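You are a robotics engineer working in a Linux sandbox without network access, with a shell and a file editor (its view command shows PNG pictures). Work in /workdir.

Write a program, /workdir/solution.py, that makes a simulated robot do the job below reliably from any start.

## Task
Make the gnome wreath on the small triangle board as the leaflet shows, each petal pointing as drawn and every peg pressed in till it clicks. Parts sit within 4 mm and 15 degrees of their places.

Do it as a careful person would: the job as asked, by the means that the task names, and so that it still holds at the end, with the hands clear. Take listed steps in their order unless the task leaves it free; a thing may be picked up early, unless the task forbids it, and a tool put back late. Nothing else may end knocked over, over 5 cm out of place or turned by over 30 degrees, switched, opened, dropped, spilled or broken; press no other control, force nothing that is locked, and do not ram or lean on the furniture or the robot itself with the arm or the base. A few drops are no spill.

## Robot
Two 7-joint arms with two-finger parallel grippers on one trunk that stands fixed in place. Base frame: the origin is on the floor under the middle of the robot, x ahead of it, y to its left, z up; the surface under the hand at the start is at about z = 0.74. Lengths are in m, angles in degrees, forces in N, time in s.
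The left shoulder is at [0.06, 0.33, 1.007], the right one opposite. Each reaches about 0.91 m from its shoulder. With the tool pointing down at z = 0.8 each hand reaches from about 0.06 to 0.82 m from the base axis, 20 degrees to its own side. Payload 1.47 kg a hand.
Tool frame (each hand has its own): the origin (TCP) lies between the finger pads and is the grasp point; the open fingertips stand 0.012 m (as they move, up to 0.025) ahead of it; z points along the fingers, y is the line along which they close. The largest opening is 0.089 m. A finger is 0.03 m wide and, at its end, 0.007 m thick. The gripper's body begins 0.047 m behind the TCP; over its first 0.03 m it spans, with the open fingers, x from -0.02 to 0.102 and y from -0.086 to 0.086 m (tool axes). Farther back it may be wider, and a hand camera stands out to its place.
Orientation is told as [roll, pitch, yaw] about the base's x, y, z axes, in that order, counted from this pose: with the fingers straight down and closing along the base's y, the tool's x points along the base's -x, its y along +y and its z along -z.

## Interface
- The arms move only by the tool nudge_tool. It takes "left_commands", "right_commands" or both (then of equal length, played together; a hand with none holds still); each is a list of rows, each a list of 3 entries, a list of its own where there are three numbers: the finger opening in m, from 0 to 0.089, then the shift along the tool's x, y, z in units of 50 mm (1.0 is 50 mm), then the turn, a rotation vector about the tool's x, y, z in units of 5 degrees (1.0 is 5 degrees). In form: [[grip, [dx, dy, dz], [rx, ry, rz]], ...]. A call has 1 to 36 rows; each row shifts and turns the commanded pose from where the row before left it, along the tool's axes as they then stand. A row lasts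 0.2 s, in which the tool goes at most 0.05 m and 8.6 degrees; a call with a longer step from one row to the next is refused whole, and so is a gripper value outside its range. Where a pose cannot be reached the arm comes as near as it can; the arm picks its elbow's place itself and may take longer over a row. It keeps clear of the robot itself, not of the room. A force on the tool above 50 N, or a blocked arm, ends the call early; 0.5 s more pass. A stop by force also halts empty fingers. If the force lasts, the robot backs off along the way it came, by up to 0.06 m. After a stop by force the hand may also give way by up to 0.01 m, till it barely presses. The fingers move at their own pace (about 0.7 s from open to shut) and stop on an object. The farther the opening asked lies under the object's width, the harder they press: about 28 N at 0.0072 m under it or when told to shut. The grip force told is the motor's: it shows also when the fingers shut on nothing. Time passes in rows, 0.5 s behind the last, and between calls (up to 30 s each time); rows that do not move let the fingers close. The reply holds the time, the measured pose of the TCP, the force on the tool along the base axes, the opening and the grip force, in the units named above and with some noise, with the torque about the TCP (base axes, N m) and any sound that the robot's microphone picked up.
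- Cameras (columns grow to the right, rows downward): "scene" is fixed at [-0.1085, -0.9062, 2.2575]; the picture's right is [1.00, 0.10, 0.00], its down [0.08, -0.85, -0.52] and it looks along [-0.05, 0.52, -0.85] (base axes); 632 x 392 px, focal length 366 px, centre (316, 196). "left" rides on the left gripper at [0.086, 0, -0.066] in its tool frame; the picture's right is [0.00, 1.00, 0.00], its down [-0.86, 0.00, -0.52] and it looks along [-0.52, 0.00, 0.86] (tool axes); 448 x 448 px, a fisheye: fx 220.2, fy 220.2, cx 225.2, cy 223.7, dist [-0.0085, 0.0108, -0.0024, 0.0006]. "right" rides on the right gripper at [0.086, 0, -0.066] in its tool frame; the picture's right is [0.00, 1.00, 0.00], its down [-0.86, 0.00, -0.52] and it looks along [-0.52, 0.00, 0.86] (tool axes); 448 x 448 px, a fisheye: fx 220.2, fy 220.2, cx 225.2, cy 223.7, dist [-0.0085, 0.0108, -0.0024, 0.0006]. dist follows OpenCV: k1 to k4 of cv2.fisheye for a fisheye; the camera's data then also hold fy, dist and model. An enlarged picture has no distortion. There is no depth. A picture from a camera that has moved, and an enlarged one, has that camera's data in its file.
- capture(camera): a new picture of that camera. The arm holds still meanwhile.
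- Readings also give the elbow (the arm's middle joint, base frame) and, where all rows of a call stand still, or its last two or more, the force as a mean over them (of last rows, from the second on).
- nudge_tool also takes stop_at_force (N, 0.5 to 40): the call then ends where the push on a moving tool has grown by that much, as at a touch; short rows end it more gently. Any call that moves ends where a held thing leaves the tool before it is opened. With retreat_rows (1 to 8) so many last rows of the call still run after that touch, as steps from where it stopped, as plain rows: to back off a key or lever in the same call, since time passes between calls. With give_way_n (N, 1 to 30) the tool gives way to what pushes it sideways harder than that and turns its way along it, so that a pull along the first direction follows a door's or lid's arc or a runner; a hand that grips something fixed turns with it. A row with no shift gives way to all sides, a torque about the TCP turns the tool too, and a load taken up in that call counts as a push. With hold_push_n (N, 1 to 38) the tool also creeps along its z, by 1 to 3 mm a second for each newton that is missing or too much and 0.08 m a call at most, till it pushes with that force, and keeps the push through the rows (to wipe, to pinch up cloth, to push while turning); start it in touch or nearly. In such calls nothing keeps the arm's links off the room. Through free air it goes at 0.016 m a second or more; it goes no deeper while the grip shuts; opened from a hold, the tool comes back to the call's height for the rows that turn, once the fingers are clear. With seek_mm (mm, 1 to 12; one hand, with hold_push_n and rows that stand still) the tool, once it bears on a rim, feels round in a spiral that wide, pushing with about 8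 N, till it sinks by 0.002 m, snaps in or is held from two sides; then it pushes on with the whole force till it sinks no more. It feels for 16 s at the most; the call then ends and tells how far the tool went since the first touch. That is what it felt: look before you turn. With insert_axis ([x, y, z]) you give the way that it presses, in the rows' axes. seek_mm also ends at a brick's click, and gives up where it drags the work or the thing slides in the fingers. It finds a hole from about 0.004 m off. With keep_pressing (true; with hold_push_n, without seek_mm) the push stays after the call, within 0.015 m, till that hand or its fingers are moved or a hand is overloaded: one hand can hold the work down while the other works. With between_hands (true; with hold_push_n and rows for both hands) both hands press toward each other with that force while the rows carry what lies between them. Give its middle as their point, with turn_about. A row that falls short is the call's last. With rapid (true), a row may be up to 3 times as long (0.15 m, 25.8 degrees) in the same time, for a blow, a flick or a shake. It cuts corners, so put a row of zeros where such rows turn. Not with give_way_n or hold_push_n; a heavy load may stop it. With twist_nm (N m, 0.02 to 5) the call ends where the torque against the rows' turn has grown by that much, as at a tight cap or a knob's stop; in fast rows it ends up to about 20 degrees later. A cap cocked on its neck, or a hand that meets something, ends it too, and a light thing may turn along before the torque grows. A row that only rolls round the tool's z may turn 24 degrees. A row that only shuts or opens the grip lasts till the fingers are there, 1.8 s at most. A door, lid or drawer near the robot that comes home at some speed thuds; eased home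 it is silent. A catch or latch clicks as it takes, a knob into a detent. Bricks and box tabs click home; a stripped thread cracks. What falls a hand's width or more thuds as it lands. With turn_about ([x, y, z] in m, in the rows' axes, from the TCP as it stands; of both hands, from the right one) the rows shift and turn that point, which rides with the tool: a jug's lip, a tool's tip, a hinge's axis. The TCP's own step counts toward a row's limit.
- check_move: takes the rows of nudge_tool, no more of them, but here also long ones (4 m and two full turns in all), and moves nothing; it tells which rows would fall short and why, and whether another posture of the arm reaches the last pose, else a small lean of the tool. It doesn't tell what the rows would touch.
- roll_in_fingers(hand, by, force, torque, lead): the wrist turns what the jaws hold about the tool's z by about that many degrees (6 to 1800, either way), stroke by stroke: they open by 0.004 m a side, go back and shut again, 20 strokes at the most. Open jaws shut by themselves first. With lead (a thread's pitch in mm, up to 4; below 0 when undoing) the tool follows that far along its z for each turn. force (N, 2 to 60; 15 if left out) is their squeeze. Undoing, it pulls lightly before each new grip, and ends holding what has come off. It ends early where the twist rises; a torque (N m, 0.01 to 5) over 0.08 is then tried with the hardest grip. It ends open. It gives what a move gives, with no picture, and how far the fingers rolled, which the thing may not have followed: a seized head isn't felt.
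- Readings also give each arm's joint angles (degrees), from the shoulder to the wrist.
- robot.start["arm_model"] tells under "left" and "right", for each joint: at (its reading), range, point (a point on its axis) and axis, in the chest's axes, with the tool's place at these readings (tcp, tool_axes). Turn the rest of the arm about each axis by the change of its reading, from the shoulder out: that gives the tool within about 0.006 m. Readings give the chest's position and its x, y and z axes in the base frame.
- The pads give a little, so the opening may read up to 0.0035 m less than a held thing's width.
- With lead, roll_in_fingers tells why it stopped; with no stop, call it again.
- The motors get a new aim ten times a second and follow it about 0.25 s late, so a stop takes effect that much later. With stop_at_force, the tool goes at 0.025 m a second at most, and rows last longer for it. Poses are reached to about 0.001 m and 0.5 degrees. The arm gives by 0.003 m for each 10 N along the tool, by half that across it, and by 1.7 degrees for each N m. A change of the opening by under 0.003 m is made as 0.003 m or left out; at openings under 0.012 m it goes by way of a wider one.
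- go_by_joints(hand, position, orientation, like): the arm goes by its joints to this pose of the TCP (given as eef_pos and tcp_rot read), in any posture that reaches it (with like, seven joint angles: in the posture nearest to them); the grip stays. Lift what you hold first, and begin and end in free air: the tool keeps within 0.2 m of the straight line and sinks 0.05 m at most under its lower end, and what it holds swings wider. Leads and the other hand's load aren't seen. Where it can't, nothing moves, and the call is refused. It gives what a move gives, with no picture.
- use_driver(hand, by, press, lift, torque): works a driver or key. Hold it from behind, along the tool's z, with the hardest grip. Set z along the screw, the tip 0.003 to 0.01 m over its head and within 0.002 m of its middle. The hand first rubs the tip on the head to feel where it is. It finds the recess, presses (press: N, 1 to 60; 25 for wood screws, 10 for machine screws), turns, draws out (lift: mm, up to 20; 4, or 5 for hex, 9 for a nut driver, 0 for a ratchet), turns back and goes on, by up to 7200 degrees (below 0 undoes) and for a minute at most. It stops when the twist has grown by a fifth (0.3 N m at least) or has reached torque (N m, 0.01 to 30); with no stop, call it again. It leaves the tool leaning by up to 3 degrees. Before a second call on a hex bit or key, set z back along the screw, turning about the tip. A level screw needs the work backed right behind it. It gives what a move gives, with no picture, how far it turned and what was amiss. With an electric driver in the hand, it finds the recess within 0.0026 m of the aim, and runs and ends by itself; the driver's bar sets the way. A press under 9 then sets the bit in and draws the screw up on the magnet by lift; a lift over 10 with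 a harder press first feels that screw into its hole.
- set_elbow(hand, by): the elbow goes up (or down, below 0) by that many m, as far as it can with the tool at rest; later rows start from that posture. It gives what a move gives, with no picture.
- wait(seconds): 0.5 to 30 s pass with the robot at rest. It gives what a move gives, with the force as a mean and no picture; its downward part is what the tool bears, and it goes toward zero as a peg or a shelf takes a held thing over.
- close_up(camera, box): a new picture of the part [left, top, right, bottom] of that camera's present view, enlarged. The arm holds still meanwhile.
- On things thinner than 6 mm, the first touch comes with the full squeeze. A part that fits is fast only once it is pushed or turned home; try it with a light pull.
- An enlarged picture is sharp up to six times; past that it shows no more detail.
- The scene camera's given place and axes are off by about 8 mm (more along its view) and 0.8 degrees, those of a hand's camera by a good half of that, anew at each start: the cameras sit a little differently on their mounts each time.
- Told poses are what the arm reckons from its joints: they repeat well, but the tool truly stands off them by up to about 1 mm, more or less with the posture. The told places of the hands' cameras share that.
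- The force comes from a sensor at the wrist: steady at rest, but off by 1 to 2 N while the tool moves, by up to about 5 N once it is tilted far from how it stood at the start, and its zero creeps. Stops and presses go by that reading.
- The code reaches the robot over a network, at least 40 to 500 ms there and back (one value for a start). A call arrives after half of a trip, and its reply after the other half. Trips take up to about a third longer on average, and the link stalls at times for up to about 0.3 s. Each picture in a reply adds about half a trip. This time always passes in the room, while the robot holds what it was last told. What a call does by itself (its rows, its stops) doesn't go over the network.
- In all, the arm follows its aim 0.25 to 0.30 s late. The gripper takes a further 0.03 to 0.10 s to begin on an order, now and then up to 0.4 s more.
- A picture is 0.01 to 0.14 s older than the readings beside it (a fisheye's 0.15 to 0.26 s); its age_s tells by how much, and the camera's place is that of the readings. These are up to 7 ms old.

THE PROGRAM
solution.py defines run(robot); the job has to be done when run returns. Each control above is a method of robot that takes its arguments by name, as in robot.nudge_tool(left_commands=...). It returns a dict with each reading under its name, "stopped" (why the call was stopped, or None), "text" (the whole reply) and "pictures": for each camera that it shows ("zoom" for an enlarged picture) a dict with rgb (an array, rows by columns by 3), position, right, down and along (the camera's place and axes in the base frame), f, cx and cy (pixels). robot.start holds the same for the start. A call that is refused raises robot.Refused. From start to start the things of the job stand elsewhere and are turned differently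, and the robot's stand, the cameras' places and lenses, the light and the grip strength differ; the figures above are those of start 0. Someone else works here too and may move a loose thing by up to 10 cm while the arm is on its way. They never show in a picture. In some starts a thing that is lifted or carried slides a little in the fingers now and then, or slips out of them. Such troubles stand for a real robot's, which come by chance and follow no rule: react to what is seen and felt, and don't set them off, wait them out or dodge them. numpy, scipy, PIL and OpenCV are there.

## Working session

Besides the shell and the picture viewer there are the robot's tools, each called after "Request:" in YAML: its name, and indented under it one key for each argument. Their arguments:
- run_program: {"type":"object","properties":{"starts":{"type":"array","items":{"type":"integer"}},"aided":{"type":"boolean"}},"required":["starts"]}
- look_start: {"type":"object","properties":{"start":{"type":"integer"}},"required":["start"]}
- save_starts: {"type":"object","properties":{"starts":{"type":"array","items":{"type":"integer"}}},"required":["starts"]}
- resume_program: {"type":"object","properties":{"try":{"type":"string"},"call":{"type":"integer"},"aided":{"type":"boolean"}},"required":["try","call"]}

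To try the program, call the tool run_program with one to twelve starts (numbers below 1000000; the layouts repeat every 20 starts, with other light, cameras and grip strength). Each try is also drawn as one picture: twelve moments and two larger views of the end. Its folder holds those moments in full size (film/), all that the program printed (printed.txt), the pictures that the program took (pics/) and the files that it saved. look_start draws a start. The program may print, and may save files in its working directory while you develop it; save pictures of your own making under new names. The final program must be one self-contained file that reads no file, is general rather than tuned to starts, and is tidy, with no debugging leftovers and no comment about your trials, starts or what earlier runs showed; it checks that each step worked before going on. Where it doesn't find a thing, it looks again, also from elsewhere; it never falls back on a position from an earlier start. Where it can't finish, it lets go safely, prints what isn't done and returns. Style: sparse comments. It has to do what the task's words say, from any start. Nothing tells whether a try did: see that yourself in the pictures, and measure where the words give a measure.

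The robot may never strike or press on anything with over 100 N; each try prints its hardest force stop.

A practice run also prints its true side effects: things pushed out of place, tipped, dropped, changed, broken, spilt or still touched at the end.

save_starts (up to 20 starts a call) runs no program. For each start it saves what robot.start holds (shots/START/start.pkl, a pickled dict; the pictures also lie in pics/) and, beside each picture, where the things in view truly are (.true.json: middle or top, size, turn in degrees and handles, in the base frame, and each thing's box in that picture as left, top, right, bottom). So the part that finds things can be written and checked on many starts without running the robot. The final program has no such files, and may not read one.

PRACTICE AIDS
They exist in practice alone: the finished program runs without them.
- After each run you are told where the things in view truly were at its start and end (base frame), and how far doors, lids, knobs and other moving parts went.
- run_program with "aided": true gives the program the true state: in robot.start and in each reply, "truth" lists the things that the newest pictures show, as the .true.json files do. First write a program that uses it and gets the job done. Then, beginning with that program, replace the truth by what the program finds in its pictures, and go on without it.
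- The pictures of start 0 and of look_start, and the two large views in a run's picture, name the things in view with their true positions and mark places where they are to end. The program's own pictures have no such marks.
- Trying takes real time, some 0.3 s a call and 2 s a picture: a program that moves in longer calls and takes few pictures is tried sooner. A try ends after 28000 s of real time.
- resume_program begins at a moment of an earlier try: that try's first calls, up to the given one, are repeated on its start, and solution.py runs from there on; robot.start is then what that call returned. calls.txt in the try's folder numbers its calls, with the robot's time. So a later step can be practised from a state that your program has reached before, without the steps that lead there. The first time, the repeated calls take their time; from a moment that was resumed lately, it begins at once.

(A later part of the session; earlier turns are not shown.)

View /workdir/runs/002_start1/pics/000_scene.png

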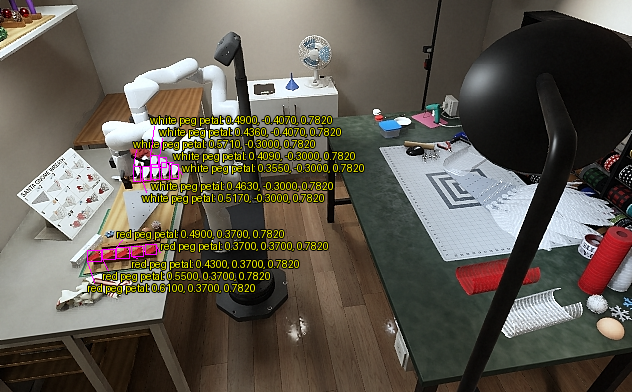

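View /workdir/runs/002_start1/pics/000_left.png

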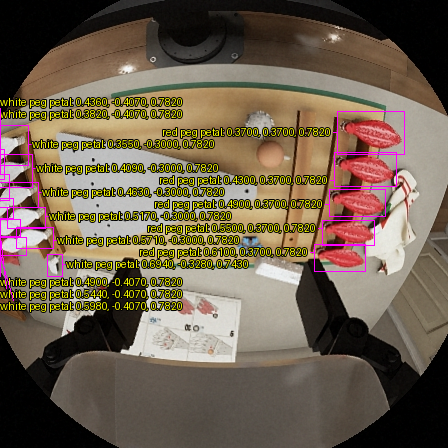

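```bash
cd /workdir; python3 -c "
import json
for s in range(20):
    T={}
    for c in ['scene','left','right']:
        d=json.load(open(f'shots/{s}/pics/000_{c}.true.json'))
        for t in d['things']:
            T[(t['name'],tuple(t['centre']))]=t
        ks=set(d.keys())
    print('START',s,len(T),ks)
    for k,t in T.items():
        if t.get('tilt',0)>3 or 'petal' not in t['name']:
            print('   ',{a:b for a,b in t.items() if a!='box'})
    print('    rack:',[(t['name'][0],t['centre'][0],t['centre'][1],t['yaw']) for t in T.values() if t.get('tilt',0)<=3 and 'petal' in t['name']])
"
```

```text
START 0 16 {'time_s', 'things'}
    {'name': 'white peg petal', 'centre': [0.343, -0.216, 0.768], 'size': [0.092, 0.039, 0.06], 'yaw': -81.0, 'tilt': 90, 'foot_top_z': [0.736, 0.799]}
    {'name': 'white peg petal', 'centre': [0.667, -0.236, 0.761], 'size': [0.092, 0.039, 0.06], 'yaw': 121.0, 'tilt': 158, 'foot_top_z': [0.715, 0.807]}
    {'name': 'red peg petal', 'centre': [0.665, 0.361, 0.761], 'size': [0.092, 0.039, 0.06], 'yaw': -66.0, 'tilt': 158, 'foot_top_z': [0.715, 0.807]}
    rack: [('w', 0.409, -0.3, -90.0), ('w', 0.463, -0.3, -90.0), ('w', 0.517, -0.3, -90.0), ('w', 0.571, -0.3, -90.0), ('w', 0.382, -0.407, -90.0), ('w', 0.436, -0.407, -90.0), ('w', 0.49, -0.407, -90.0), ('w', 0.544, -0.407, -90.0), ('w', 0.598, -0.407, -90.0), ('r', 0.37, 0.37, -90.0), ('r', 0.43, 0.37, -90.0), ('r', 0.49, 0.37, -90.0), ('r', 0.55, 0.37, -90.0)]
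START 1 16 {'time_s', 'things'}
    {'name': 'white peg petal', 'centre': [0.694, -0.328, 0.743], 'size': [0.092, 0.039, 0.06], 'yaw': -39.0, 'tilt': 38, 'foot_top_z': [0.688, 0.797]}
    rack: [('w', 0.355, -0.3, -90.0), ('w', 0.409, -0.3, -90.0), ('w', 0.463, -0.3, -90.0), ('w', 0.517, -0.3, -90.0), ('w', 0.571, -0.3, -90.0), ('w', 0.382, -0.407, -90.0), ('w', 0.436, -0.407, -90.0), ('w', 0.49, -0.407, -90.0), ('w', 0.544, -0.407, -90.0), ('w', 0.598, -0.407, -90.0), ('r', 0.37, 0.37, -90.0), ('r', 0.43, 0.37, -90.0), ('r', 0.49, 0.37, -90.0), ('r', 0.55, 0.37, -90.0), ('r', 0.61, 0.37, -90.0)]
START 2 16 {'time_s', 'things'}
    {'name': 'white peg petal', 'centre': [0.548, -0.258, 0.768], 'size': [0.092, 0.039, 0.06], 'yaw': -2.0, 'tilt': 90, 'foot_top_z': [0.736, 0.799]}
    {'name': 'white peg petal', 'centre': [0.462, -0.268, 0.768], 'size': [0.092, 0.039, 0.06], 'yaw': 177.0, 'tilt': 90, 'foot_top_z': [0.736, 0.799]}
    {'name': 'white peg petal', 'centre': [0.627, -0.342, 0.765], 'size': [0.092, 0.039, 0.06], 'yaw': -176.0, 'tilt': 135, 'foot_top_z': [0.713, 0.817]}
    {'name': 'red peg petal', 'centre': [0.301, 0.374, 0.768], 'size': [0.092, 0.039, 0.06], 'yaw': -46.0, 'tilt': 90, 'foot_top_z': [0.736, 0.799]}
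    {'name': 'red peg petal', 'centre': [0.599, 0.335, 0.763], 'size': [0.092, 0.039, 0.06], 'yaw': -132.0, 'tilt': 164, 'foot_top_z': [0.721, 0.805]}
    rack: [('w', 0.305, -0.35, -90.0), ('w', 0.359, -0.35, -90.0), ('w', 0.413, -0.35, -90.0), ('w', 0.332, -0.457, -90.0), ('w', 0.386, -0.457, -90.0), ('w', 0.44, -0.457, -90.0), ('w', 0.494, -0.457, -90.0), ('w', 0.548, -0.457, -90.0), ('r', 0.38, 0.32, -90.0), ('r', 0.44, 0.32, -90.0), ('r', 0.5, 0.32, -90.0)]
START 3 16 {'time_s', 'things'}
    {'name': 'white peg petal', 'centre': [0.654, -0.354, 0.748], 'size': [0.092, 0.039, 0.06], 'yaw': 108.0, 'tilt': 32, 'foot_top_z': [0.695, 0.8]}
    {'name': 'white peg petal', 'centre': [0.549, -0.142, 0.766], 'size': [0.092, 0.039, 0.06], 'yaw': 149.0, 'tilt': 164, 'foot_top_z': [0.723, 0.808]}
    {'name': 'red peg petal', 'centre': [0.664, 0.443, 0.749], 'size': [0.092, 0.039, 0.06], 'yaw': -155.0, 'tilt': 50, 'foot_top_z': [0.694, 0.804]}
    rack: [('w', 0.355, -0.25, -90.0), ('w', 0.409, -0.25, -90.0), ('w', 0.463, -0.25, -90.0), ('w', 0.517, -0.25, -90.0), ('w', 0.571, -0.25, -90.0), ('w', 0.382, -0.357, -90.0), ('w', 0.436, -0.357, -90.0), ('w', 0.49, -0.357, -90.0), ('w', 0.544, -0.357, -90.0), ('r', 0.37, 0.42, -90.0), ('r', 0.43, 0.42, -90.0), ('r', 0.49, 0.42, -90.0), ('r', 0.55, 0.42, -90.0)]
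START 4 16 {'time_s', 'things'}
    {'name': 'white peg petal', 'centre': [0.599, -0.399, 0.759], 'size': [0.092, 0.039, 0.06], 'yaw': -114.0, 'tilt': 90, 'foot_top_z': [0.727, 0.79]}
    {'name': 'white peg petal', 'centre': [0.579, -0.251, 0.761], 'size': [0.092, 0.039, 0.06], 'yaw': 148.0, 'tilt': 158, 'foot_top_z': [0.716, 0.806]}
    {'name': 'red peg petal', 'centre': [0.581, 0.403, 0.757], 'size': [0.092, 0.039, 0.06], 'yaw': 67.0, 'tilt': 164, 'foot_top_z': [0.714, 0.799]}
    rack: [('w', 0.255, -0.3, -90.0), ('w', 0.309, -0.3, -90.0), ('w', 0.417, -0.3, -90.0), ('w', 0.471, -0.3, -90.0), ('w', 0.282, -0.407, -90.0), ('w', 0.336, -0.407, -90.0), ('w', 0.39, -0.407, -90.0), ('w', 0.444, -0.407, -90.0), ('w', 0.498, -0.407, -90.0), ('r', 0.27, 0.37, -90.0), ('r', 0.33, 0.37, -90.0), ('r', 0.39, 0.37, -90.0), ('r', 0.45, 0.37, -90.0)]
START 5 16 {'time_s', 'things'}
    {'name': 'white peg petal', 'centre': [0.539, -0.227, 0.761], 'size': [0.092, 0.039, 0.06], 'yaw': 159.0, 'tilt': 158, 'foot_top_z': [0.716, 0.807]}
    {'name': 'white peg petal', 'centre': [0.583, -0.373, 0.744], 'size': [0.092, 0.039, 0.06], 'yaw': -106.0, 'tilt': 42, 'foot_top_z': [0.689, 0.798]}
    {'name': 'white peg petal', 'centre': [0.335, -0.2, 0.768], 'size': [0.092, 0.039, 0.06], 'yaw': -176.0, 'tilt': 90, 'foot_top_z': [0.736, 0.799]}
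    {'name': 'red peg petal', 'centre': [0.551, 0.401, 0.761], 'size': [0.092, 0.039, 0.06], 'yaw': 4.0, 'tilt': 158, 'foot_top_z': [0.716, 0.807]}
    rack: [('w', 0.255, -0.3, -90.0), ('w', 0.309, -0.3, -90.0), ('w', 0.363, -0.3, -90.0), ('w', 0.417, -0.3, -90.0), ('w', 0.282, -0.407, -90.0), ('w', 0.39, -0.407, -90.0), ('w', 0.444, -0.407, -90.0), ('w', 0.498, -0.407, -90.0), ('r', 0.27, 0.37, -90.0), ('r', 0.33, 0.37, -90.0), ('r', 0.39, 0.37, -90.0), ('r', 0.45, 0.37, -90.0)]
START 6 16 {'time_s', 'things'}
    {'name': 'white peg petal', 'centre': [0.529, -0.261, 0.768], 'size': [0.092, 0.039, 0.06], 'yaw': 13.0, 'tilt': 90, 'foot_top_z': [0.736, 0.799]}
    {'name': 'white peg petal', 'centre': [0.66, -0.448, 0.761], 'size': [0.092, 0.039, 0.06], 'yaw': 172.0, 'tilt': 158, 'foot_top_z': [0.716, 0.807]}
    {'name': 'red peg petal', 'centre': [0.709, 0.285, 0.744], 'size': [0.092, 0.039, 0.06], 'yaw': -130.0, 'tilt': 42, 'foot_top_z': [0.689, 0.798]}
    rack: [('w', 0.355, -0.35, -90.0), ('w', 0.409, -0.35, -90.0), ('w', 0.463, -0.35, -90.0), ('w', 0.517, -0.35, -90.0), ('w', 0.625, -0.35, -90.0), ('w', 0.382, -0.457, -90.0), ('w', 0.436, -0.457, -90.0), ('w', 0.49, -0.457, -90.0), ('w', 0.544, -0.457, -90.0), ('r', 0.37, 0.32, -90.0), ('r', 0.43, 0.32, -90.0), ('r', 0.49, 0.32, -90.0), ('r', 0.55, 0.32, -90.0)]
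START 7 16 {'time_s', 'things'}
    {'name': 'white peg petal', 'centre': [0.535, -0.238, 0.769], 'size': [0.092, 0.039, 0.06], 'yaw': -169.0, 'tilt': 122, 'foot_top_z': [0.716, 0.821]}
    {'name': 'white peg petal', 'centre': [0.415, -0.167, 0.768], 'size': [0.092, 0.039, 0.06], 'yaw': -179.0, 'tilt': 90, 'foot_top_z': [0.736, 0.799]}
    {'name': 'white peg petal', 'centre': [0.547, -0.364, 0.763], 'size': [0.092, 0.039, 0.06], 'yaw': -25.0, 'tilt': 167, 'foot_top_z': [0.722, 0.804]}
    {'name': 'red peg petal', 'centre': [0.275, 0.492, 0.749], 'size': [0.092, 0.039, 0.06], 'yaw': -47.0, 'tilt': 50, 'foot_top_z': [0.694, 0.804]}
    rack: [('w', 0.255, -0.25, -90.0), ('w', 0.309, -0.25, -90.0), ('w', 0.363, -0.25, -90.0), ('w', 0.417, -0.25, -90.0), ('w', 0.282, -0.357, -90.0), ('w', 0.336, -0.357, -90.0), ('w', 0.39, -0.357, -90.0), ('w', 0.444, -0.357, -90.0), ('r', 0.33, 0.42, -90.0), ('r', 0.39, 0.42, -90.0), ('r', 0.45, 0.42, -90.0), ('r', 0.51, 0.42, -90.0)]
START 8 16 {'time_s', 'things'}
    {'name': 'white peg petal', 'centre': [0.291, -0.3, 0.768], 'size': [0.092, 0.039, 0.06], 'yaw': -77.0, 'tilt': 90, 'foot_top_z': [0.736, 0.799]}
    {'name': 'white peg petal', 'centre': [0.475, -0.257, 0.768], 'size': [0.092, 0.039, 0.06], 'yaw': -7.0, 'tilt': 90, 'foot_top_z': [0.736, 0.799]}
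    {'name': 'white peg petal', 'centre': [0.583, -0.454, 0.771], 'size': [0.092, 0.039, 0.06], 'yaw': -8.0, 'tilt': 105, 'foot_top_z': [0.74, 0.801]}
    rack: [('w', 0.359, -0.35, -90.0), ('w', 0.413, -0.35, -90.0), ('w', 0.467, -0.35, -90.0), ('w', 0.521, -0.35, -90.0), ('w', 0.575, -0.35, -90.0), ('w', 0.332, -0.457, -90.0), ('w', 0.386, -0.457, -90.0), ('w', 0.494, -0.457, -90.0), ('r', 0.32, 0.32, -90.0), ('r', 0.38, 0.32, -90.0), ('r', 0.44, 0.32, -90.0), ('r', 0.5, 0.32, -90.0), ('r', 0.56, 0.32, -90.0)]
START 9 16 {'time_s', 'things'}
    {'name': 'white peg petal', 'centre': [0.307, -0.257, 0.768], 'size': [0.092, 0.039, 0.06], 'yaw': -171.0, 'tilt': 90, 'foot_top_z': [0.736, 0.799]}
    {'name': 'white peg petal', 'centre': [0.575, -0.451, 0.757], 'size': [0.092, 0.039, 0.06], 'yaw': -81.0, 'tilt': 162, 'foot_top_z': [0.713, 0.801]}
    {'name': 'red peg petal', 'centre': [0.281, 0.375, 0.768], 'size': [0.092, 0.039, 0.06], 'yaw': -58.0, 'tilt': 90, 'foot_top_z': [0.736, 0.799]}
    {'name': 'red peg petal', 'centre': [0.448, 0.33, 0.781], 'size': [0.092, 0.039, 0.06], 'yaw': 98.0, 'tilt': 5, 'foot_top_z': [0.747, 0.814]}
    {'name': 'red peg petal', 'centre': [0.52, 0.36, 0.768], 'size': [0.092, 0.039, 0.06], 'yaw': 179.0, 'tilt': 90, 'foot_top_z': [0.736, 0.799]}
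    rack: [('w', 0.255, -0.35, -90.0), ('w', 0.363, -0.35, -90.0), ('w', 0.417, -0.35, -90.0), ('w', 0.471, -0.35, -90.0), ('w', 0.525, -0.35, -90.0), ('w', 0.282, -0.457, -90.0), ('w', 0.336, -0.457, -90.0), ('w', 0.39, -0.457, -90.0), ('w', 0.444, -0.457, -90.0), ('r', 0.33, 0.32, -90.0), ('r', 0.39, 0.32, -90.0)]
START 10 16 {'time_s', 'things'}
    {'name': 'white peg petal', 'centre': [0.33, -0.311, 0.769], 'size': [0.092, 0.039, 0.06], 'yaw': 164.0, 'tilt': 96, 'foot_top_z': [0.733, 0.804]}
    {'name': 'white peg petal', 'centre': [0.547, -0.33, 0.761], 'size': [0.092, 0.039, 0.06], 'yaw': 143.0, 'tilt': 158, 'foot_top_z': [0.716, 0.807]}
    {'name': 'white peg petal', 'centre': [0.555, -0.496, 0.768], 'size': [0.092, 0.039, 0.06], 'yaw': -28.0, 'tilt': 90, 'foot_top_z': [0.736, 0.799]}
    {'name': 'red peg petal', 'centre': [0.609, 0.261, 0.743], 'size': [0.092, 0.039, 0.06], 'yaw': -113.0, 'tilt': 38, 'foot_top_z': [0.688, 0.797]}
    rack: [('w', 0.255, -0.4, -90.0), ('w', 0.309, -0.4, -90.0), ('w', 0.363, -0.4, -90.0), ('w', 0.471, -0.4, -90.0), ('w', 0.282, -0.507, -90.0), ('w', 0.336, -0.507, -90.0), ('w', 0.39, -0.507, -90.0), ('w', 0.444, -0.507, -90.0), ('r', 0.27, 0.27, -90.0), ('r', 0.33, 0.27, -90.0), ('r', 0.39, 0.27, -90.0), ('r', 0.45, 0.27, -90.0)]
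START 11 16 {'time_s', 'things'}
    {'name': 'white peg petal', 'centre': [0.53, -0.261, 0.768], 'size': [0.092, 0.039, 0.06], 'yaw': 13.0, 'tilt': 90, 'foot_top_z': [0.736, 0.799]}
    {'name': 'white peg petal', 'centre': [0.696, -0.314, 0.759], 'size': [0.092, 0.039, 0.06], 'yaw': -67.0, 'tilt': 95, 'foot_top_z': [0.725, 0.794]}
    {'name': 'white peg petal', 'centre': [0.653, -0.455, 0.761], 'size': [0.092, 0.039, 0.06], 'yaw': -143.0, 'tilt': 158, 'foot_top_z': [0.716, 0.807]}
    {'name': 'red peg petal', 'centre': [0.658, 0.315, 0.749], 'size': [0.092, 0.039, 0.06], 'yaw': 125.0, 'tilt': 51, 'foot_top_z': [0.694, 0.803]}
    rack: [('w', 0.355, -0.35, -90.0), ('w', 0.409, -0.35, -90.0), ('w', 0.517, -0.35, -90.0), ('w', 0.571, -0.35, -90.0), ('w', 0.382, -0.457, -90.0), ('w', 0.436, -0.457, -90.0), ('w', 0.49, -0.457, -90.0), ('w', 0.544, -0.457, -90.0), ('r', 0.37, 0.32, -90.0), ('r', 0.43, 0.32, -90.0), ('r', 0.49, 0.32, -90.0), ('r', 0.55, 0.32, -90.0)]
START 12 16 {'time_s', 'things'}
    {'name': 'white peg petal', 'centre': [0.433, -0.153, 0.768], 'size': [0.092, 0.039, 0.06], 'yaw': -167.0, 'tilt': 90, 'foot_top_z': [0.736, 0.799]}
    {'name': 'white peg petal', 'centre': [0.654, -0.358, 0.757], 'size': [0.092, 0.039, 0.06], 'yaw': 65.0, 'tilt': 164, 'foot_top_z': [0.714, 0.799]}
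    {'name': 'red peg petal', 'centre': [0.604, 0.423, 0.761], 'size': [0.092, 0.039, 0.06], 'yaw': -40.0, 'tilt': 158, 'foot_top_z': [0.716, 0.807]}
    rack: [('w', 0.305, -0.25, -90.0), ('w', 0.359, -0.25, -90.0), ('w', 0.413, -0.25, -90.0), ('w', 0.521, -0.25, -90.0), ('w', 0.332, -0.357, -90.0), ('w', 0.386, -0.357, -90.0), ('w', 0.44, -0.357, -90.0), ('w', 0.494, -0.357, -90.0), ('w', 0.548, -0.357, -90.0), ('r', 0.32, 0.42, -90.0), ('r', 0.38, 0.42, -90.0), ('r', 0.44, 0.42, -90.0), ('r', 0.5, 0.42, -90.0)]
START 13 16 {'time_s', 'things'}
    {'name': 'white peg petal', 'centre': [0.621, -0.298, 0.761], 'size': [0.092, 0.039, 0.06], 'yaw': -135.0, 'tilt': 158, 'foot_top_z': [0.716, 0.807]}
    {'name': 'white peg petal', 'centre': [0.634, -0.188, 0.761], 'size': [0.092, 0.039, 0.06], 'yaw': 172.0, 'tilt': 158, 'foot_top_z': [0.716, 0.806]}
    {'name': 'white peg petal', 'centre': [0.372, -0.112, 0.768], 'size': [0.092, 0.039, 0.06], 'yaw': 175.0, 'tilt': 90, 'foot_top_z': [0.736, 0.799]}
    {'name': 'red peg petal', 'centre': [0.275, 0.464, 0.759], 'size': [0.092, 0.039, 0.06], 'yaw': 113.0, 'tilt': 55, 'foot_top_z': [0.725, 0.793]}
    {'name': 'red peg petal', 'centre': [0.614, 0.445, 0.754], 'size': [0.092, 0.039, 0.06], 'yaw': 123.0, 'tilt': 67, 'foot_top_z': [0.713, 0.796]}
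    rack: [('w', 0.305, -0.2, -90.0), ('w', 0.359, -0.2, -90.0), ('w', 0.413, -0.2, -90.0), ('w', 0.521, -0.2, -90.0), ('w', 0.332, -0.307, -90.0), ('w', 0.386, -0.307, -90.0), ('w', 0.494, -0.307, -90.0), ('w', 0.548, -0.307, -90.0), ('r', 0.38, 0.47, -90.0), ('r', 0.44, 0.47, -90.0), ('r', 0.5, 0.47, -90.0)]
START 14 16 {'time_s', 'things'}
    {'name': 'white peg petal', 'centre': [0.567, -0.353, 0.76], 'size': [0.092, 0.039, 0.06], 'yaw': 75.0, 'tilt': 90, 'foot_top_z': [0.737, 0.782]}
    {'name': 'white peg petal', 'centre': [0.58, -0.444, 0.757], 'size': [0.092, 0.039, 0.06], 'yaw': -114.0, 'tilt': 56, 'foot_top_z': [0.723, 0.791]}
    {'name': 'red peg petal', 'centre': [0.594, 0.267, 0.757], 'size': [0.092, 0.039, 0.06], 'yaw': 108.0, 'tilt': 164, 'foot_top_z': [0.714, 0.799]}
    rack: [('w', 0.255, -0.35, -90.0), ('w', 0.309, -0.35, -90.0), ('w', 0.363, -0.35, -90.0), ('w', 0.417, -0.35, -90.0), ('w', 0.471, -0.35, -90.0), ('w', 0.282, -0.457, -90.0), ('w', 0.336, -0.457, -90.0), ('w', 0.39, -0.457, -90.0), ('w', 0.444, -0.457, -90.0), ('r', 0.27, 0.32, -90.0), ('r', 0.33, 0.32, -90.0), ('r', 0.39, 0.32, -90.0), ('r', 0.45, 0.32, -90.0)]
START 15 16 {'time_s', 'things'}
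    {'name': 'white peg petal', 'centre': [0.358, -0.152, 0.768], 'size': [0.092, 0.039, 0.06], 'yaw': -165.0, 'tilt': 90, 'foot_top_z': [0.736, 0.799]}
    {'name': 'white peg petal', 'centre': [0.438, -0.221, 0.773], 'size': [0.092, 0.039, 0.06], 'yaw': -103.0, 'tilt': 10, 'foot_top_z': [0.735, 0.811]}
    {'name': 'white peg petal', 'centre': [0.516, -0.168, 0.768], 'size': [0.092, 0.039, 0.06], 'yaw': 0.0, 'tilt': 90, 'foot_top_z': [0.736, 0.799]}
    {'name': 'white peg petal', 'centre': [0.619, -0.278, 0.759], 'size': [0.092, 0.039, 0.06], 'yaw': 57.0, 'tilt': 87, 'foot_top_z': [0.737, 0.781]}
    {'name': 'white peg petal', 'centre': [0.262, -0.33, 0.763], 'size': [0.092, 0.039, 0.06], 'yaw': -143.0, 'tilt': 115, 'foot_top_z': [0.727, 0.799]}
    {'name': 'white peg petal', 'centre': [0.505, -0.273, 0.768], 'size': [0.092, 0.039, 0.06], 'yaw': 32.0, 'tilt': 90, 'foot_top_z': [0.736, 0.799]}
    {'name': 'red peg petal', 'centre': [0.565, 0.444, 0.768], 'size': [0.092, 0.039, 0.06], 'yaw': 119.0, 'tilt': 90, 'foot_top_z': [0.736, 0.799]}
    rack: [('w', 0.305, -0.25, -90.0), ('w', 0.359, -0.25, -90.0), ('w', 0.386, -0.357, -90.0), ('w', 0.44, -0.357, -90.0), ('w', 0.548, -0.357, -90.0), ('r', 0.32, 0.42, -90.0), ('r', 0.38, 0.42, -90.0), ('r', 0.44, 0.42, -90.0), ('r', 0.5, 0.42, -90.0)]
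START 16 16 {'time_s', 'things'}
    {'name': 'white peg petal', 'centre': [0.34, -0.298, 0.768], 'size': [0.092, 0.039, 0.06], 'yaw': -4.0, 'tilt': 90, 'foot_top_z': [0.736, 0.799]}
    {'name': 'white peg petal', 'centre': [0.459, -0.308, 0.768], 'size': [0.092, 0.039, 0.06], 'yaw': -8.0, 'tilt': 90, 'foot_top_z': [0.736, 0.799]}
    {'name': 'white peg petal', 'centre': [0.579, -0.459, 0.758], 'size': [0.092, 0.039, 0.06], 'yaw': 6.0, 'tilt': 84, 'foot_top_z': [0.734, 0.783]}
    {'name': 'red peg petal', 'centre': [0.583, 0.236, 0.761], 'size': [0.092, 0.039, 0.06], 'yaw': 24.0, 'tilt': 158, 'foot_top_z': [0.716, 0.806]}
    rack: [('w', 0.255, -0.4, -90.0), ('w', 0.363, -0.4, -90.0), ('w', 0.417, -0.4, -90.0), ('w', 0.282, -0.507, -90.0), ('w', 0.336, -0.507, -90.0), ('w', 0.39, -0.507, -90.0), ('w', 0.444, -0.507, -90.0), ('w', 0.498, -0.507, -90.0), ('r', 0.27, 0.27, -90.0), ('r', 0.33, 0.27, -90.0), ('r', 0.39, 0.27, -90.0), ('r', 0.45, 0.27, -90.0)]
START 17 16 {'time_s', 'things'}
    {'name': 'white peg petal', 'centre': [0.291, -0.175, 0.768], 'size': [0.092, 0.039, 0.06], 'yaw': -95.0, 'tilt': 90, 'foot_top_z': [0.736, 0.799]}
    {'name': 'white peg petal', 'centre': [0.576, -0.232, 0.77], 'size': [0.092, 0.039, 0.06], 'yaw': 2.0, 'tilt': 97, 'foot_top_z': [0.746, 0.794]}
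    {'name': 'white peg petal', 'centre': [0.517, -0.165, 0.768], 'size': [0.092, 0.039, 0.06], 'yaw': 16.0, 'tilt': 90, 'foot_top_z': [0.736, 0.799]}
    {'name': 'white peg petal', 'centre': [0.396, -0.157, 0.768], 'size': [0.092, 0.039, 0.06], 'yaw': 176.0, 'tilt': 90, 'foot_top_z': [0.736, 0.799]}
    {'name': 'white peg petal', 'centre': [0.623, -0.32, 0.761], 'size': [0.092, 0.039, 0.06], 'yaw': 167.0, 'tilt': 158, 'foot_top_z': [0.716, 0.806]}
    {'name': 'red peg petal', 'centre': [0.295, 0.497, 0.761], 'size': [0.092, 0.039, 0.06], 'yaw': 121.0, 'tilt': 158, 'foot_top_z': [0.715, 0.807]}
    {'name': 'red peg petal', 'centre': [0.597, 0.412, 0.749], 'size': [0.092, 0.039, 0.06], 'yaw': 102.0, 'tilt': 51, 'foot_top_z': [0.694, 0.803]}
    rack: [('w', 0.359, -0.25, -90.0), ('w', 0.413, -0.25, -90.0), ('w', 0.467, -0.25, -90.0), ('w', 0.386, -0.357, -90.0), ('w', 0.44, -0.357, -90.0), ('w', 0.494, -0.357, -90.0), ('r', 0.38, 0.42, -90.0), ('r', 0.44, 0.42, -90.0), ('r', 0.5, 0.42, -90.0)]
START 18 16 {'time_s', 'things'}
    {'name': 'white peg petal', 'centre': [0.438, -0.32, 0.753], 'size': [0.092, 0.039, 0.06], 'yaw': -27.0, 'tilt': 42, 'foot_top_z': [0.698, 0.807]}
    {'name': 'white peg petal', 'centre': [0.343, -0.307, 0.768], 'size': [0.092, 0.039, 0.06], 'yaw': 177.0, 'tilt': 90, 'foot_top_z': [0.736, 0.799]}
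    {'name': 'white peg petal', 'centre': [0.581, -0.465, 0.757], 'size': [0.092, 0.039, 0.06], 'yaw': -101.0, 'tilt': 159, 'foot_top_z': [0.712, 0.802]}
    {'name': 'white peg petal', 'centre': [0.498, -0.427, 0.753], 'size': [0.092, 0.039, 0.06], 'yaw': 31.0, 'tilt': 43, 'foot_top_z': [0.7, 0.807]}
    {'name': 'red peg petal', 'centre': [0.543, 0.271, 0.768], 'size': [0.092, 0.039, 0.06], 'yaw': -111.0, 'tilt': 90, 'foot_top_z': [0.736, 0.799]}
    rack: [('w', 0.255, -0.4, -90.0), ('w', 0.309, -0.4, -90.0), ('w', 0.363, -0.4, -90.0), ('w', 0.282, -0.507, -90.0), ('w', 0.336, -0.507, -90.0), ('w', 0.39, -0.507, -90.0), ('w', 0.444, -0.507, -90.0), ('r', 0.27, 0.27, -90.0), ('r', 0.33, 0.27, -90.0), ('r', 0.39, 0.27, -90.0), ('r', 0.45, 0.27, -90.0)]
START 19 16 {'time_s', 'things'}
    {'name': 'white peg petal', 'centre': [0.445, -0.259, 0.768], 'size': [0.092, 0.039, 0.06], 'yaw': -178.0, 'tilt': 90, 'foot_top_z': [0.736, 0.799]}
    {'name': 'white peg petal', 'centre': [0.628, -0.252, 0.768], 'size': [0.092, 0.039, 0.06], 'yaw': -167.0, 'tilt': 90, 'foot_top_z': [0.736, 0.799]}
    {'name': 'white peg petal', 'centre': [0.716, -0.369, 0.76], 'size': [0.092, 0.039, 0.06], 'yaw': 66.0, 'tilt': 91, 'foot_top_z': [0.737, 0.782]}
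    {'name': 'red peg petal', 'centre': [0.674, 0.304, 0.771], 'size': [0.092, 0.039, 0.06], 'yaw': 166.0, 'tilt': 114, 'foot_top_z': [0.733, 0.809]}
    rack: [('w', 0.459, -0.35, -90.0), ('w', 0.513, -0.35, -90.0), ('w', 0.567, -0.35, -90.0), ('w', 0.432, -0.457, -90.0), ('w', 0.486, -0.457, -90.0), ('w', 0.54, -0.457, -90.0), ('w', 0.594, -0.457, -90.0), ('w', 0.648, -0.457, -90.0), ('r', 0.42, 0.32, -90.0), ('r', 0.48, 0.32, -90.0), ('r', 0.54, 0.32, -90.0), ('r', 0.6, 0.32, -90.0)]
```

```bash
cd /workdir; mkdir -p tmp; python3 -c "
import pickle, numpy as np, cv2
ims=[]
for s in range(20):
    d=pickle.load(open(f'shots/{s}/start.pkl','rb'))
    ims.append(d['pictures']['left']['rgb'])
    p=d['pictures']['scene']
    print(s,d['left_eef_pos'],d['right_eef_pos'],p['position'],p['f'],p['rgb'].shape,d['pictures']['left']['f'],d['pictures']['left']['rgb'].shape, d['chest position'])
for k in range(2):
    g=np.vstack([np.hstack(ims[k*10+r*4:k*10+r*4+4]) for r in range(2)])
    cv2.imwrite(f'tmp/lefts{k}.png',g[:,:,::-1])
"
```

```text
0 [0.3842, 0.0771, 1.0888] [0.3889, -0.2508, 1.0498] [-0.1085 -0.9062  2.2575] 365.6 (392, 632, 3) 220.2 (448, 448, 3) [-0.0001, -0.0, 1.0071]
1 [0.4402, 0.1423, 1.0198] [0.4197, -0.1953, 1.0581] [-0.1697  1.7338  2.0135] 392.8 (392, 632, 3) 220.2 (448, 448, 3) [-0.0001, -0.0002, 1.0072]
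2 [0.39, 0.0367, 1.101] [0.4838, -0.3339, 1.0147] [ 0.0331 -1.539   1.328 ] 361.1 (392, 632, 3) 220.2 (448, 448, 3) [-0.0001, 0.0001, 1.0068]
3 [0.3673, 0.1351, 1.0883] [0.3618, -0.1504, 1.0892] [-0.0314  1.3411  1.9625] 328.9 (392, 632, 3) 220.2 (448, 448, 3) [0.0001, 0.0, 1.0069]
4 [0.3836, 0.0771, 1.0905] [0.4361, -0.2497, 1.0573] [-0.2198  1.6922  1.1897] 299.7 (392, 632, 3) 220.2 (448, 448, 3) [0.0001, 0.0, 1.007]
5 [0.4498, 0.1087, 1.0197] [0.3726, -0.2748, 1.0745] [-1.4604 -1.2137  2.1794] 440.3 (392, 632, 3) 220.2 (448, 448, 3) [-0.0001, -0.0, 1.0071]
6 [0.3794, 0.0943, 1.0704] [0.3839, -0.2585, 1.0556] [-0.0107  1.2438  1.9579] 316.2 (392, 632, 3) 220.2 (448, 448, 3) [-0.0001, -0.0001, 1.0069]
7 [0.442, 0.1374, 0.994] [0.5503, -0.2535, 0.999] [-1.1068  1.6126  1.2583] 300.8 (392, 632, 3) 220.2 (448, 448, 3) [-0.0, 0.0001, 1.0069]
8 [0.4435, 0.1304, 1.0248] [0.379, -0.2653, 1.0908] [-1.4396 -0.9892  1.811 ] 358.4 (392, 632, 3) 220.2 (448, 448, 3) [0.0, 0.0001, 1.0071]
9 [0.4994, 0.0201, 1.0944] [0.3643, -0.2852, 1.0862] [-0.2605 -1.5363  2.2125] 442.1 (392, 632, 3) 220.2 (448, 448, 3) [-0.0001, 0.0001, 1.007]
10 [0.4624, 0.0153, 1.0379] [0.4022, -0.4991, 1.0466] [-1.1877 -1.2818  1.8101] 351.2 (392, 632, 3) 220.2 (448, 448, 3) [0.0, 0.0001, 1.0069]
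11 [0.3816, 0.0887, 1.083] [0.3851, -0.3197, 1.0544] [-0.1716 -1.1006  2.1647] 379.5 (392, 632, 3) 220.2 (448, 448, 3) [-0.0, -0.0, 1.007]
12 [0.4374, 0.15, 1.035] [0.4336, -0.1618, 0.9914] [ 0.0051 -0.8766  2.2462] 391.6 (392, 632, 3) 220.2 (448, 448, 3) [-0.0001, 0.0001, 1.0071]
13 [0.497, 0.3542, 1.0324] [0.5066, -0.0891, 1.0054] [-1.3084  1.4688  2.185 ] 434.5 (392, 632, 3) 220.2 (448, 448, 3) [-0.0, 0.0001, 1.0071]
14 [0.3914, 0.0254, 1.095] [0.4853, -0.3461, 1.0278] [-1.1895 -1.4398  2.1746] 430.8 (392, 632, 3) 220.2 (448, 448, 3) [-0.0, 0.0001, 1.007]
15 [0.4107, 0.2139, 1.0292] [0.5872, -0.3009, 1.0079] [-0.0582 -1.4684  1.2872] 352.2 (392, 632, 3) 220.2 (448, 448, 3) [0.0001, -0.0001, 1.007]
16 [0.4621, -0.0242, 1.0416] [0.3579, -0.2929, 1.101] [-1.302  -1.5972  1.9311] 430.2 (392, 632, 3) 220.2 (448, 448, 3) [-0.0001, -0.0, 1.007]
17 [0.3594, 0.1558, 1.0981] [0.4375, -0.153, 1.0577] [-0.6902  1.1481  2.195 ] 344.0 (392, 632, 3) 220.2 (448, 448, 3) [-0.0002, -0.0, 1.007]
18 [0.463, -0.0102, 1.0352] [0.4314, -0.5024, 1.0071] [-0.7448 -1.2605  2.0433] 354.7 (392, 632, 3) 220.2 (448, 448, 3) [-0.0002, 0.0002, 1.0071]
19 [0.372, 0.1239, 1.0871] [0.3505, -0.1746, 1.0976] [-0.4574 -1.0438  2.2058] 365.8 (392, 632, 3) 220.2 (448, 448, 3) [-0.0001, 0.0001, 1.0069]
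```

View /workdir/tmp/lefts0.png

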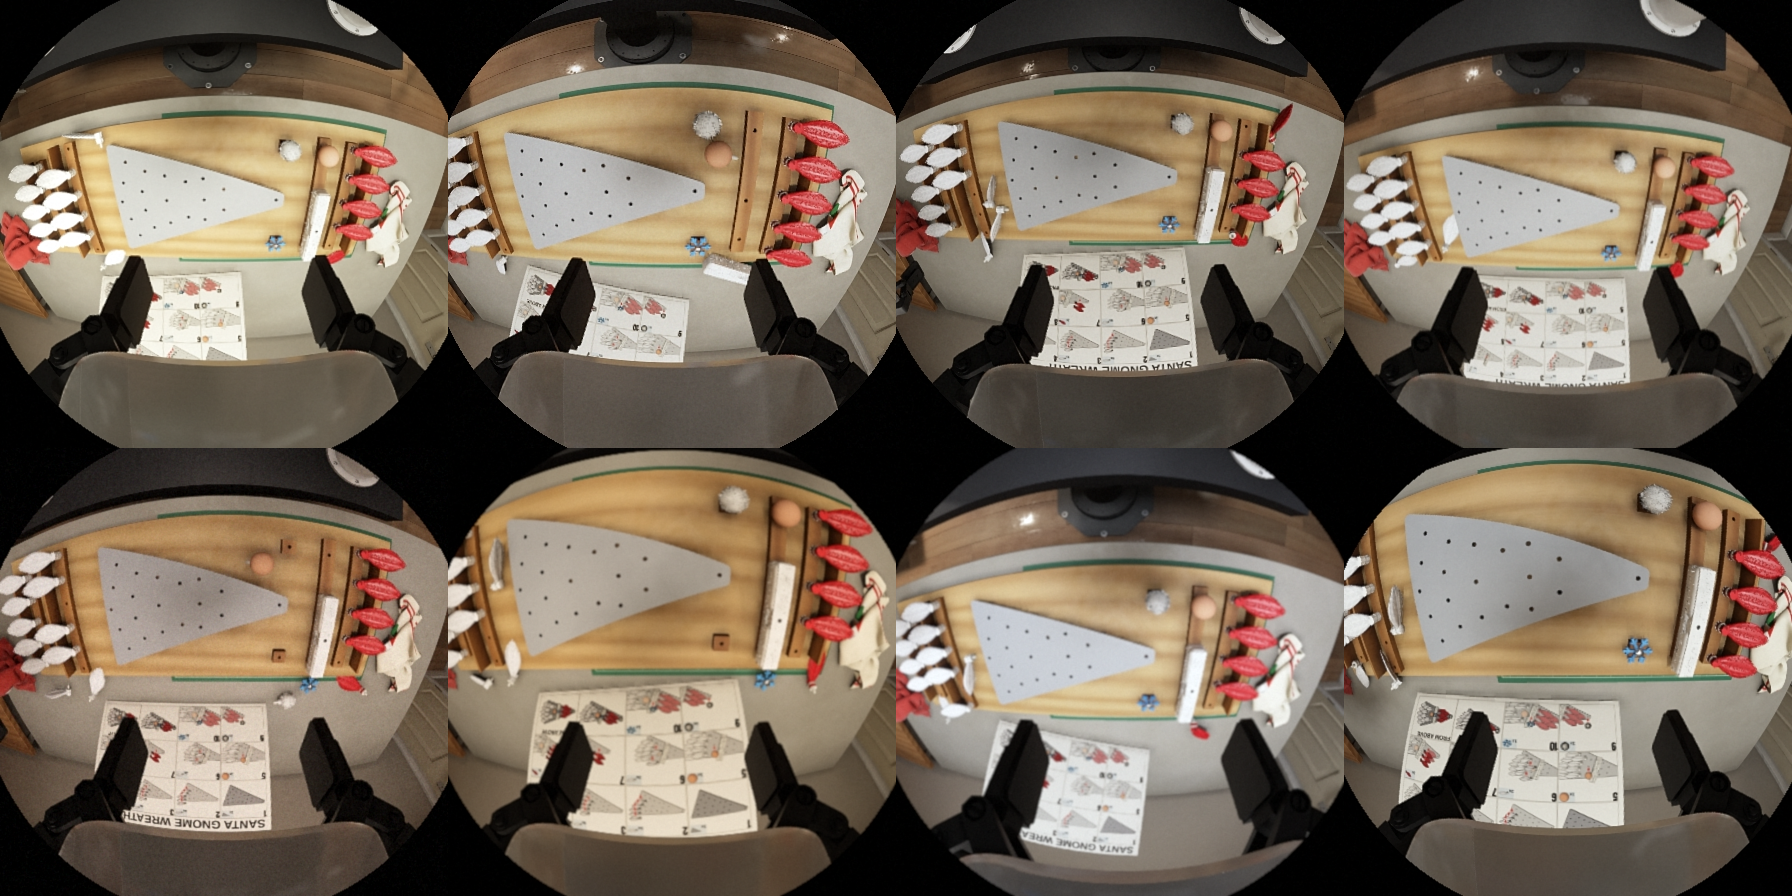

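```bash
cd /workdir; cat > base.py <<'EOF'
import numpy as np, cv2, pickle
from scipy.spatial.transform import Rotation as Rot
R0 = np.diag([-1., 1., -1.])
def rpy2R(r): return Rot.from_euler('xyz', r, degrees=True).as_matrix() @ R0
def R2rpy(R): return Rot.from_matrix(R @ R0).as_euler('xyz', degrees=True)
class Arm:
    def __init__(s, robot, side):
        s.robot, s.side = robot, side
        s.read(robot.start); s.grip = 0.089
    def read(s, r):
        s.last = r
        s.p = np.array(r[s.side + '_eef_pos']); s.R = rpy2R(r[s.side + '_tcp_rot'])
    def rows(s, p, R, step=0.04, turn=7.5):
        rv = Rot.from_matrix(s.R.T @ R).as_rotvec()
        n = int(max(1, np.ceil(np.linalg.norm(p - s.p) / step), np.ceil(np.degrees(np.linalg.norm(rv)) / turn)))
        out = []
        for i in range(n):
            Ri = s.R @ Rot.from_rotvec(rv * i / n).as_matrix()
            out.append([s.grip, (Ri.T @ (p - s.p) / n / 0.05).tolist(), (np.degrees(rv) / n / 5).tolist()])
        return out
    def go(s, p, R, **k):
        rows = s.rows(np.array(p, float), R)
        for i in range(0, len(rows), 36):
            r = s.robot.nudge_tool(**{s.side + '_commands': rows[i:i + 36]}, **k)
        s.read(r)
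        return r
EOF
cat base.py > solution.py; cat >> solution.py <<'EOF'
def run(robot):
    L = Arm(robot, 'left'); Rr = Arm(robot, 'right')
    Rr.go([0.35,-0.35,1.05], rpy2R([0,0,0]))
    r = L.go([0.62, 0.0, 1.12], rpy2R([0, -5, 0]))
    print(r['text']); print(r.keys(), r['pictures'].keys())
    r = robot.capture(camera='left')
    print(r['text'])
    r = robot.close_up(camera='left', box=[112,112,336,336])
    print(r['text']); print({k:v for k,v in r['pictures']['zoom'].items() if k!='rgb'}, r['pictures']['zoom']['rgb'].shape)
    r = L.go([0.72, 0.0, 1.12], rpy2R([0, -25, 0]))
    print(r['text'])
    r = robot.capture(camera='left')
    r = robot.close_up(camera='left', box=[112,60,336,284])
EOF
```

```text
(no output)
```

Request:
run_program:
  starts: [0]
  aided: true

```text
start 0: the program ran to its end; ended at 5 s after 7 calls; force stops 0; side effects: none; picture: runs/003_start0/film.png
truly, at the start (base frame, m): white peg petal middle [0.343, -0.216, 0.768], turned -81.0 degrees; white peg petal middle [0.409, -0.3, 0.782], turned -90.0 degrees; white peg petal middle [0.463, -0.3, 0.782], turned -90.0 degrees; white peg petal middle [0.517, -0.3, 0.782], turned -90.0 degrees; white peg petal middle [0.571, -0.3, 0.782], turned -90.0 degrees; white peg petal middle [0.667, -0.236, 0.761], turned 121.0 degrees; white peg petal middle [0.382, -0.407, 0.782], turned -90.0 degrees; white peg petal middle [0.436, -0.407, 0.782], turned -90.0 degrees; white peg petal middle [0.49, -0.407, 0.782], turned -90.0 degrees; white peg petal middle [0.544, -0.407, 0.782], turned -90.0 degrees; white peg petal middle [0.598, -0.407, 0.782], turned -90.0 degrees; red peg petal middle [0.37, 0.37, 0.782], turned -90.0 degrees; red peg petal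 middle [0.43, 0.37, 0.782], turned -90.0 degrees; red peg petal middle [0.49, 0.37, 0.782], turned -90.0 degrees; red peg petal middle [0.55, 0.37, 0.782], turned -90.0 degrees; red peg petal middle [0.665, 0.361, 0.761], turned -66.0 degrees
truly, at the end (base frame, m): white peg petal middle [0.343, -0.216, 0.768], turned -81.0 degrees; white peg petal middle [0.409, -0.3, 0.782], turned -90.0 degrees; white peg petal middle [0.463, -0.3, 0.782], turned -90.0 degrees; white peg petal middle [0.517, -0.3, 0.782], turned -90.0 degrees; white peg petal middle [0.571, -0.3, 0.782], turned -90.0 degrees; white peg petal middle [0.667, -0.236, 0.761], turned 121.0 degrees; white peg petal middle [0.382, -0.407, 0.782], turned -90.0 degrees; white peg petal middle [0.436, -0.407, 0.782], turned -90.0 degrees; white peg petal middle [0.49, -0.407, 0.782], turned -90.0 degrees; white peg petal middle [0.544, -0.407, 0.782], turned -90.0 degrees; white peg petal middle [0.598, -0.407, 0.782], turned -90.0 degrees; red peg petal middle [0.37, 0.37, 0.782], turned -90.0 degrees; red peg petal middle [0.43, 0.37, 0.782], turned -90.0 degrees; red peg petal middle [0.49, 0.37, 0.782], turned -90.0 degrees; red peg petal middle [0.55, 0.37, 0.782], turned -90.0 degrees; red peg petal middle [0.665, 0.361, 0.761], turned -66.0 degrees
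3, 1.1172]
left_tcp_rot: [0.1, -4.8, 0.0]
left_force: [0.5, 0.5, -0.2]
left_torque: [-0.08, 0.07, 0.0]
left_grip_width: 0.0887
left_finger_force: 0.0
left_joint angles: [34.2, 47.0, -9.9, 23.3, 5.1, 105.8, -150.7]
left_elbow: [0.2718, 0.1969, 1.1689]
left hand out of reach, approached as far as the arm can: row 7 (row 7: the arm is stretched; short by 0.012 m and 0.0 degrees)
right_eef_pos: [0.3493, -0.3499, 1.0498]
right_tcp_rot: [-0.1, 0.1, 0.0]
right_force: [-0.2, -0.1, 0.0]
right_torque: [0.01, -0.03, 0.0]
right_grip_width: 0.0887
right_finger_force: 0.0
right_joint angles: [62.1, -57.1, -40.2, 133.3, -33.0, 95.4, -146.1]
right_elbow: [-0.015, -0.5439, 1.2]
left joints allow a turn about the tool's z of: [20.0, -330.0]
chest position: [0.0, -0.0, 1.0071]
chest axes: [[1.0, 0.0, 0.0], [0.0, 1.0, 0.0], [0.0, 0.0, 1.0]]
dict_keys(['stopped', 'text', 't', 'left_eef_pos', 'left_tcp_rot', 'left_force', 'left_torque', 'left_grip_width', 'left_finger_force', 'left_joint angles', 'left_elbow', 'left hand out of reach, approached as far as the arm can', 'right_eef_pos', 'right_tcp_rot', 'right_force', 'right_torque', 'right_grip_width', 'right_finger_force', 'right_joint angles', 'right_elbow', "left joints allow a turn about the tool's z of", 'chest position', 'chest axes', 'truth', 'pictures']) dict_keys([])
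taken
1.63 times; it has an f, cx and cy of its own
{'position': array([0.5174, 0.0024, 1.1761]), 'right': array([2.0e-04, 1.0e+00, 3.2e-03]), 'down': array([ 0.8087, -0.002 ,  0.5882]), 'along': array([ 0.5882,  0.0025, -0.8087]), 'f': 359.9, 'cx': 226.7, 'cy': 223.1, 'age_s': 0.246} (448, 448, 3)
t: 4.9
left_eef_pos: [0.6803, 0.0021, 1.1186]
left_tcp_rot: [-0.2, -18.1, 0.1]
left_force: [-0.2, -0.3, 0.1]
left_torque: [0.03, -0.03, 0.03]
left_grip_width: 0.0887
left_finger_force: 0.0
left_joint angles: [33.8, 50.4, -12.6, 22.1, 1.7, 91.8, -152.6]
left_elbow: [0.2811, 0.1959, 1.1538]
left hand out of reach, approached as far as the arm can: row 3 (row 3: the arm is stretched; short by 0.039 m and 7.0 degrees)
right_eef_pos: [0.3493, -0.3499, 1.0499]
right_tcp_rot: [-0.1, 0.1, 0.0]
right_force: [0.0, -0.3, 0.1]
right_torque: [0.05, 0.01, 0.0]
right_grip_width: 0.0887
right_finger_force: 0.1
right_joint angles: [62.1, -57.0, -40.2, 133.3, -33.0, 95.4, -146.1]
right_elbow: [-0.015, -0.5439, 1.2]
left joints allow a turn about the tool's z of: [20.0, -330.0]
chest position: [-0.0001, -0.0, 1.0071]
chest axes: [[1.0, 0.0, 0.0], [0.0, 1.0, 0.0], [0.0, 0.0, 1.0]]
```

```bash
cd /workdir; ls -R runs/003_start0 | head -40; cat runs/003_start0/calls.txt; python3 -c "
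import cv2,glob,numpy as np
f=sorted(glob.glob('runs/003_start0/pics/*.png'));print(f)
ims=[cv2.imread(x) for x in f]
ims=[i for i in ims if i.shape[0]==448][-4:]
cv2.imwrite('tmp/a.png',np.hstack([i[::-1,::-1] for i in ims]))"
```

```text
runs/003_start0:
calls.txt
film
film.png
pics
printed.txt
solution.py

runs/003_start0/film:
00_0s.png
01_0s.png
02_0s.png
03_5s.png
04_5s.png
05_5s.png
06_5s.png
07_5s.png
08_5s.png
09_5s.png
10_5s.png
11_5s.png

runs/003_start0/pics:
000_left.json
000_left.png
000_right.json
000_right.png
000_scene.json
000_scene.png
003_left.json
003_left.png
004_zoom.json
004_zoom.png
006_left.json
006_left.png
007_zoom.json
007_zoom.png
1 1.2 s nudge_tool
2 3.4 s nudge_tool
3 3.5 s capture
4 3.6 s close_up
5 4.9 s nudge_tool
6 5.0 s capture
7 5.1 s close_up
['runs/003_start0/pics/000_left.png', 'runs/003_start0/pics/000_right.png', 'runs/003_start0/pics/000_scene.png', 'runs/003_start0/pics/003_left.png', 'runs/003_start0/pics/004_zoom.png', 'runs/003_start0/pics/006_left.png', 'runs/003_start0/pics/007_zoom.png']
```

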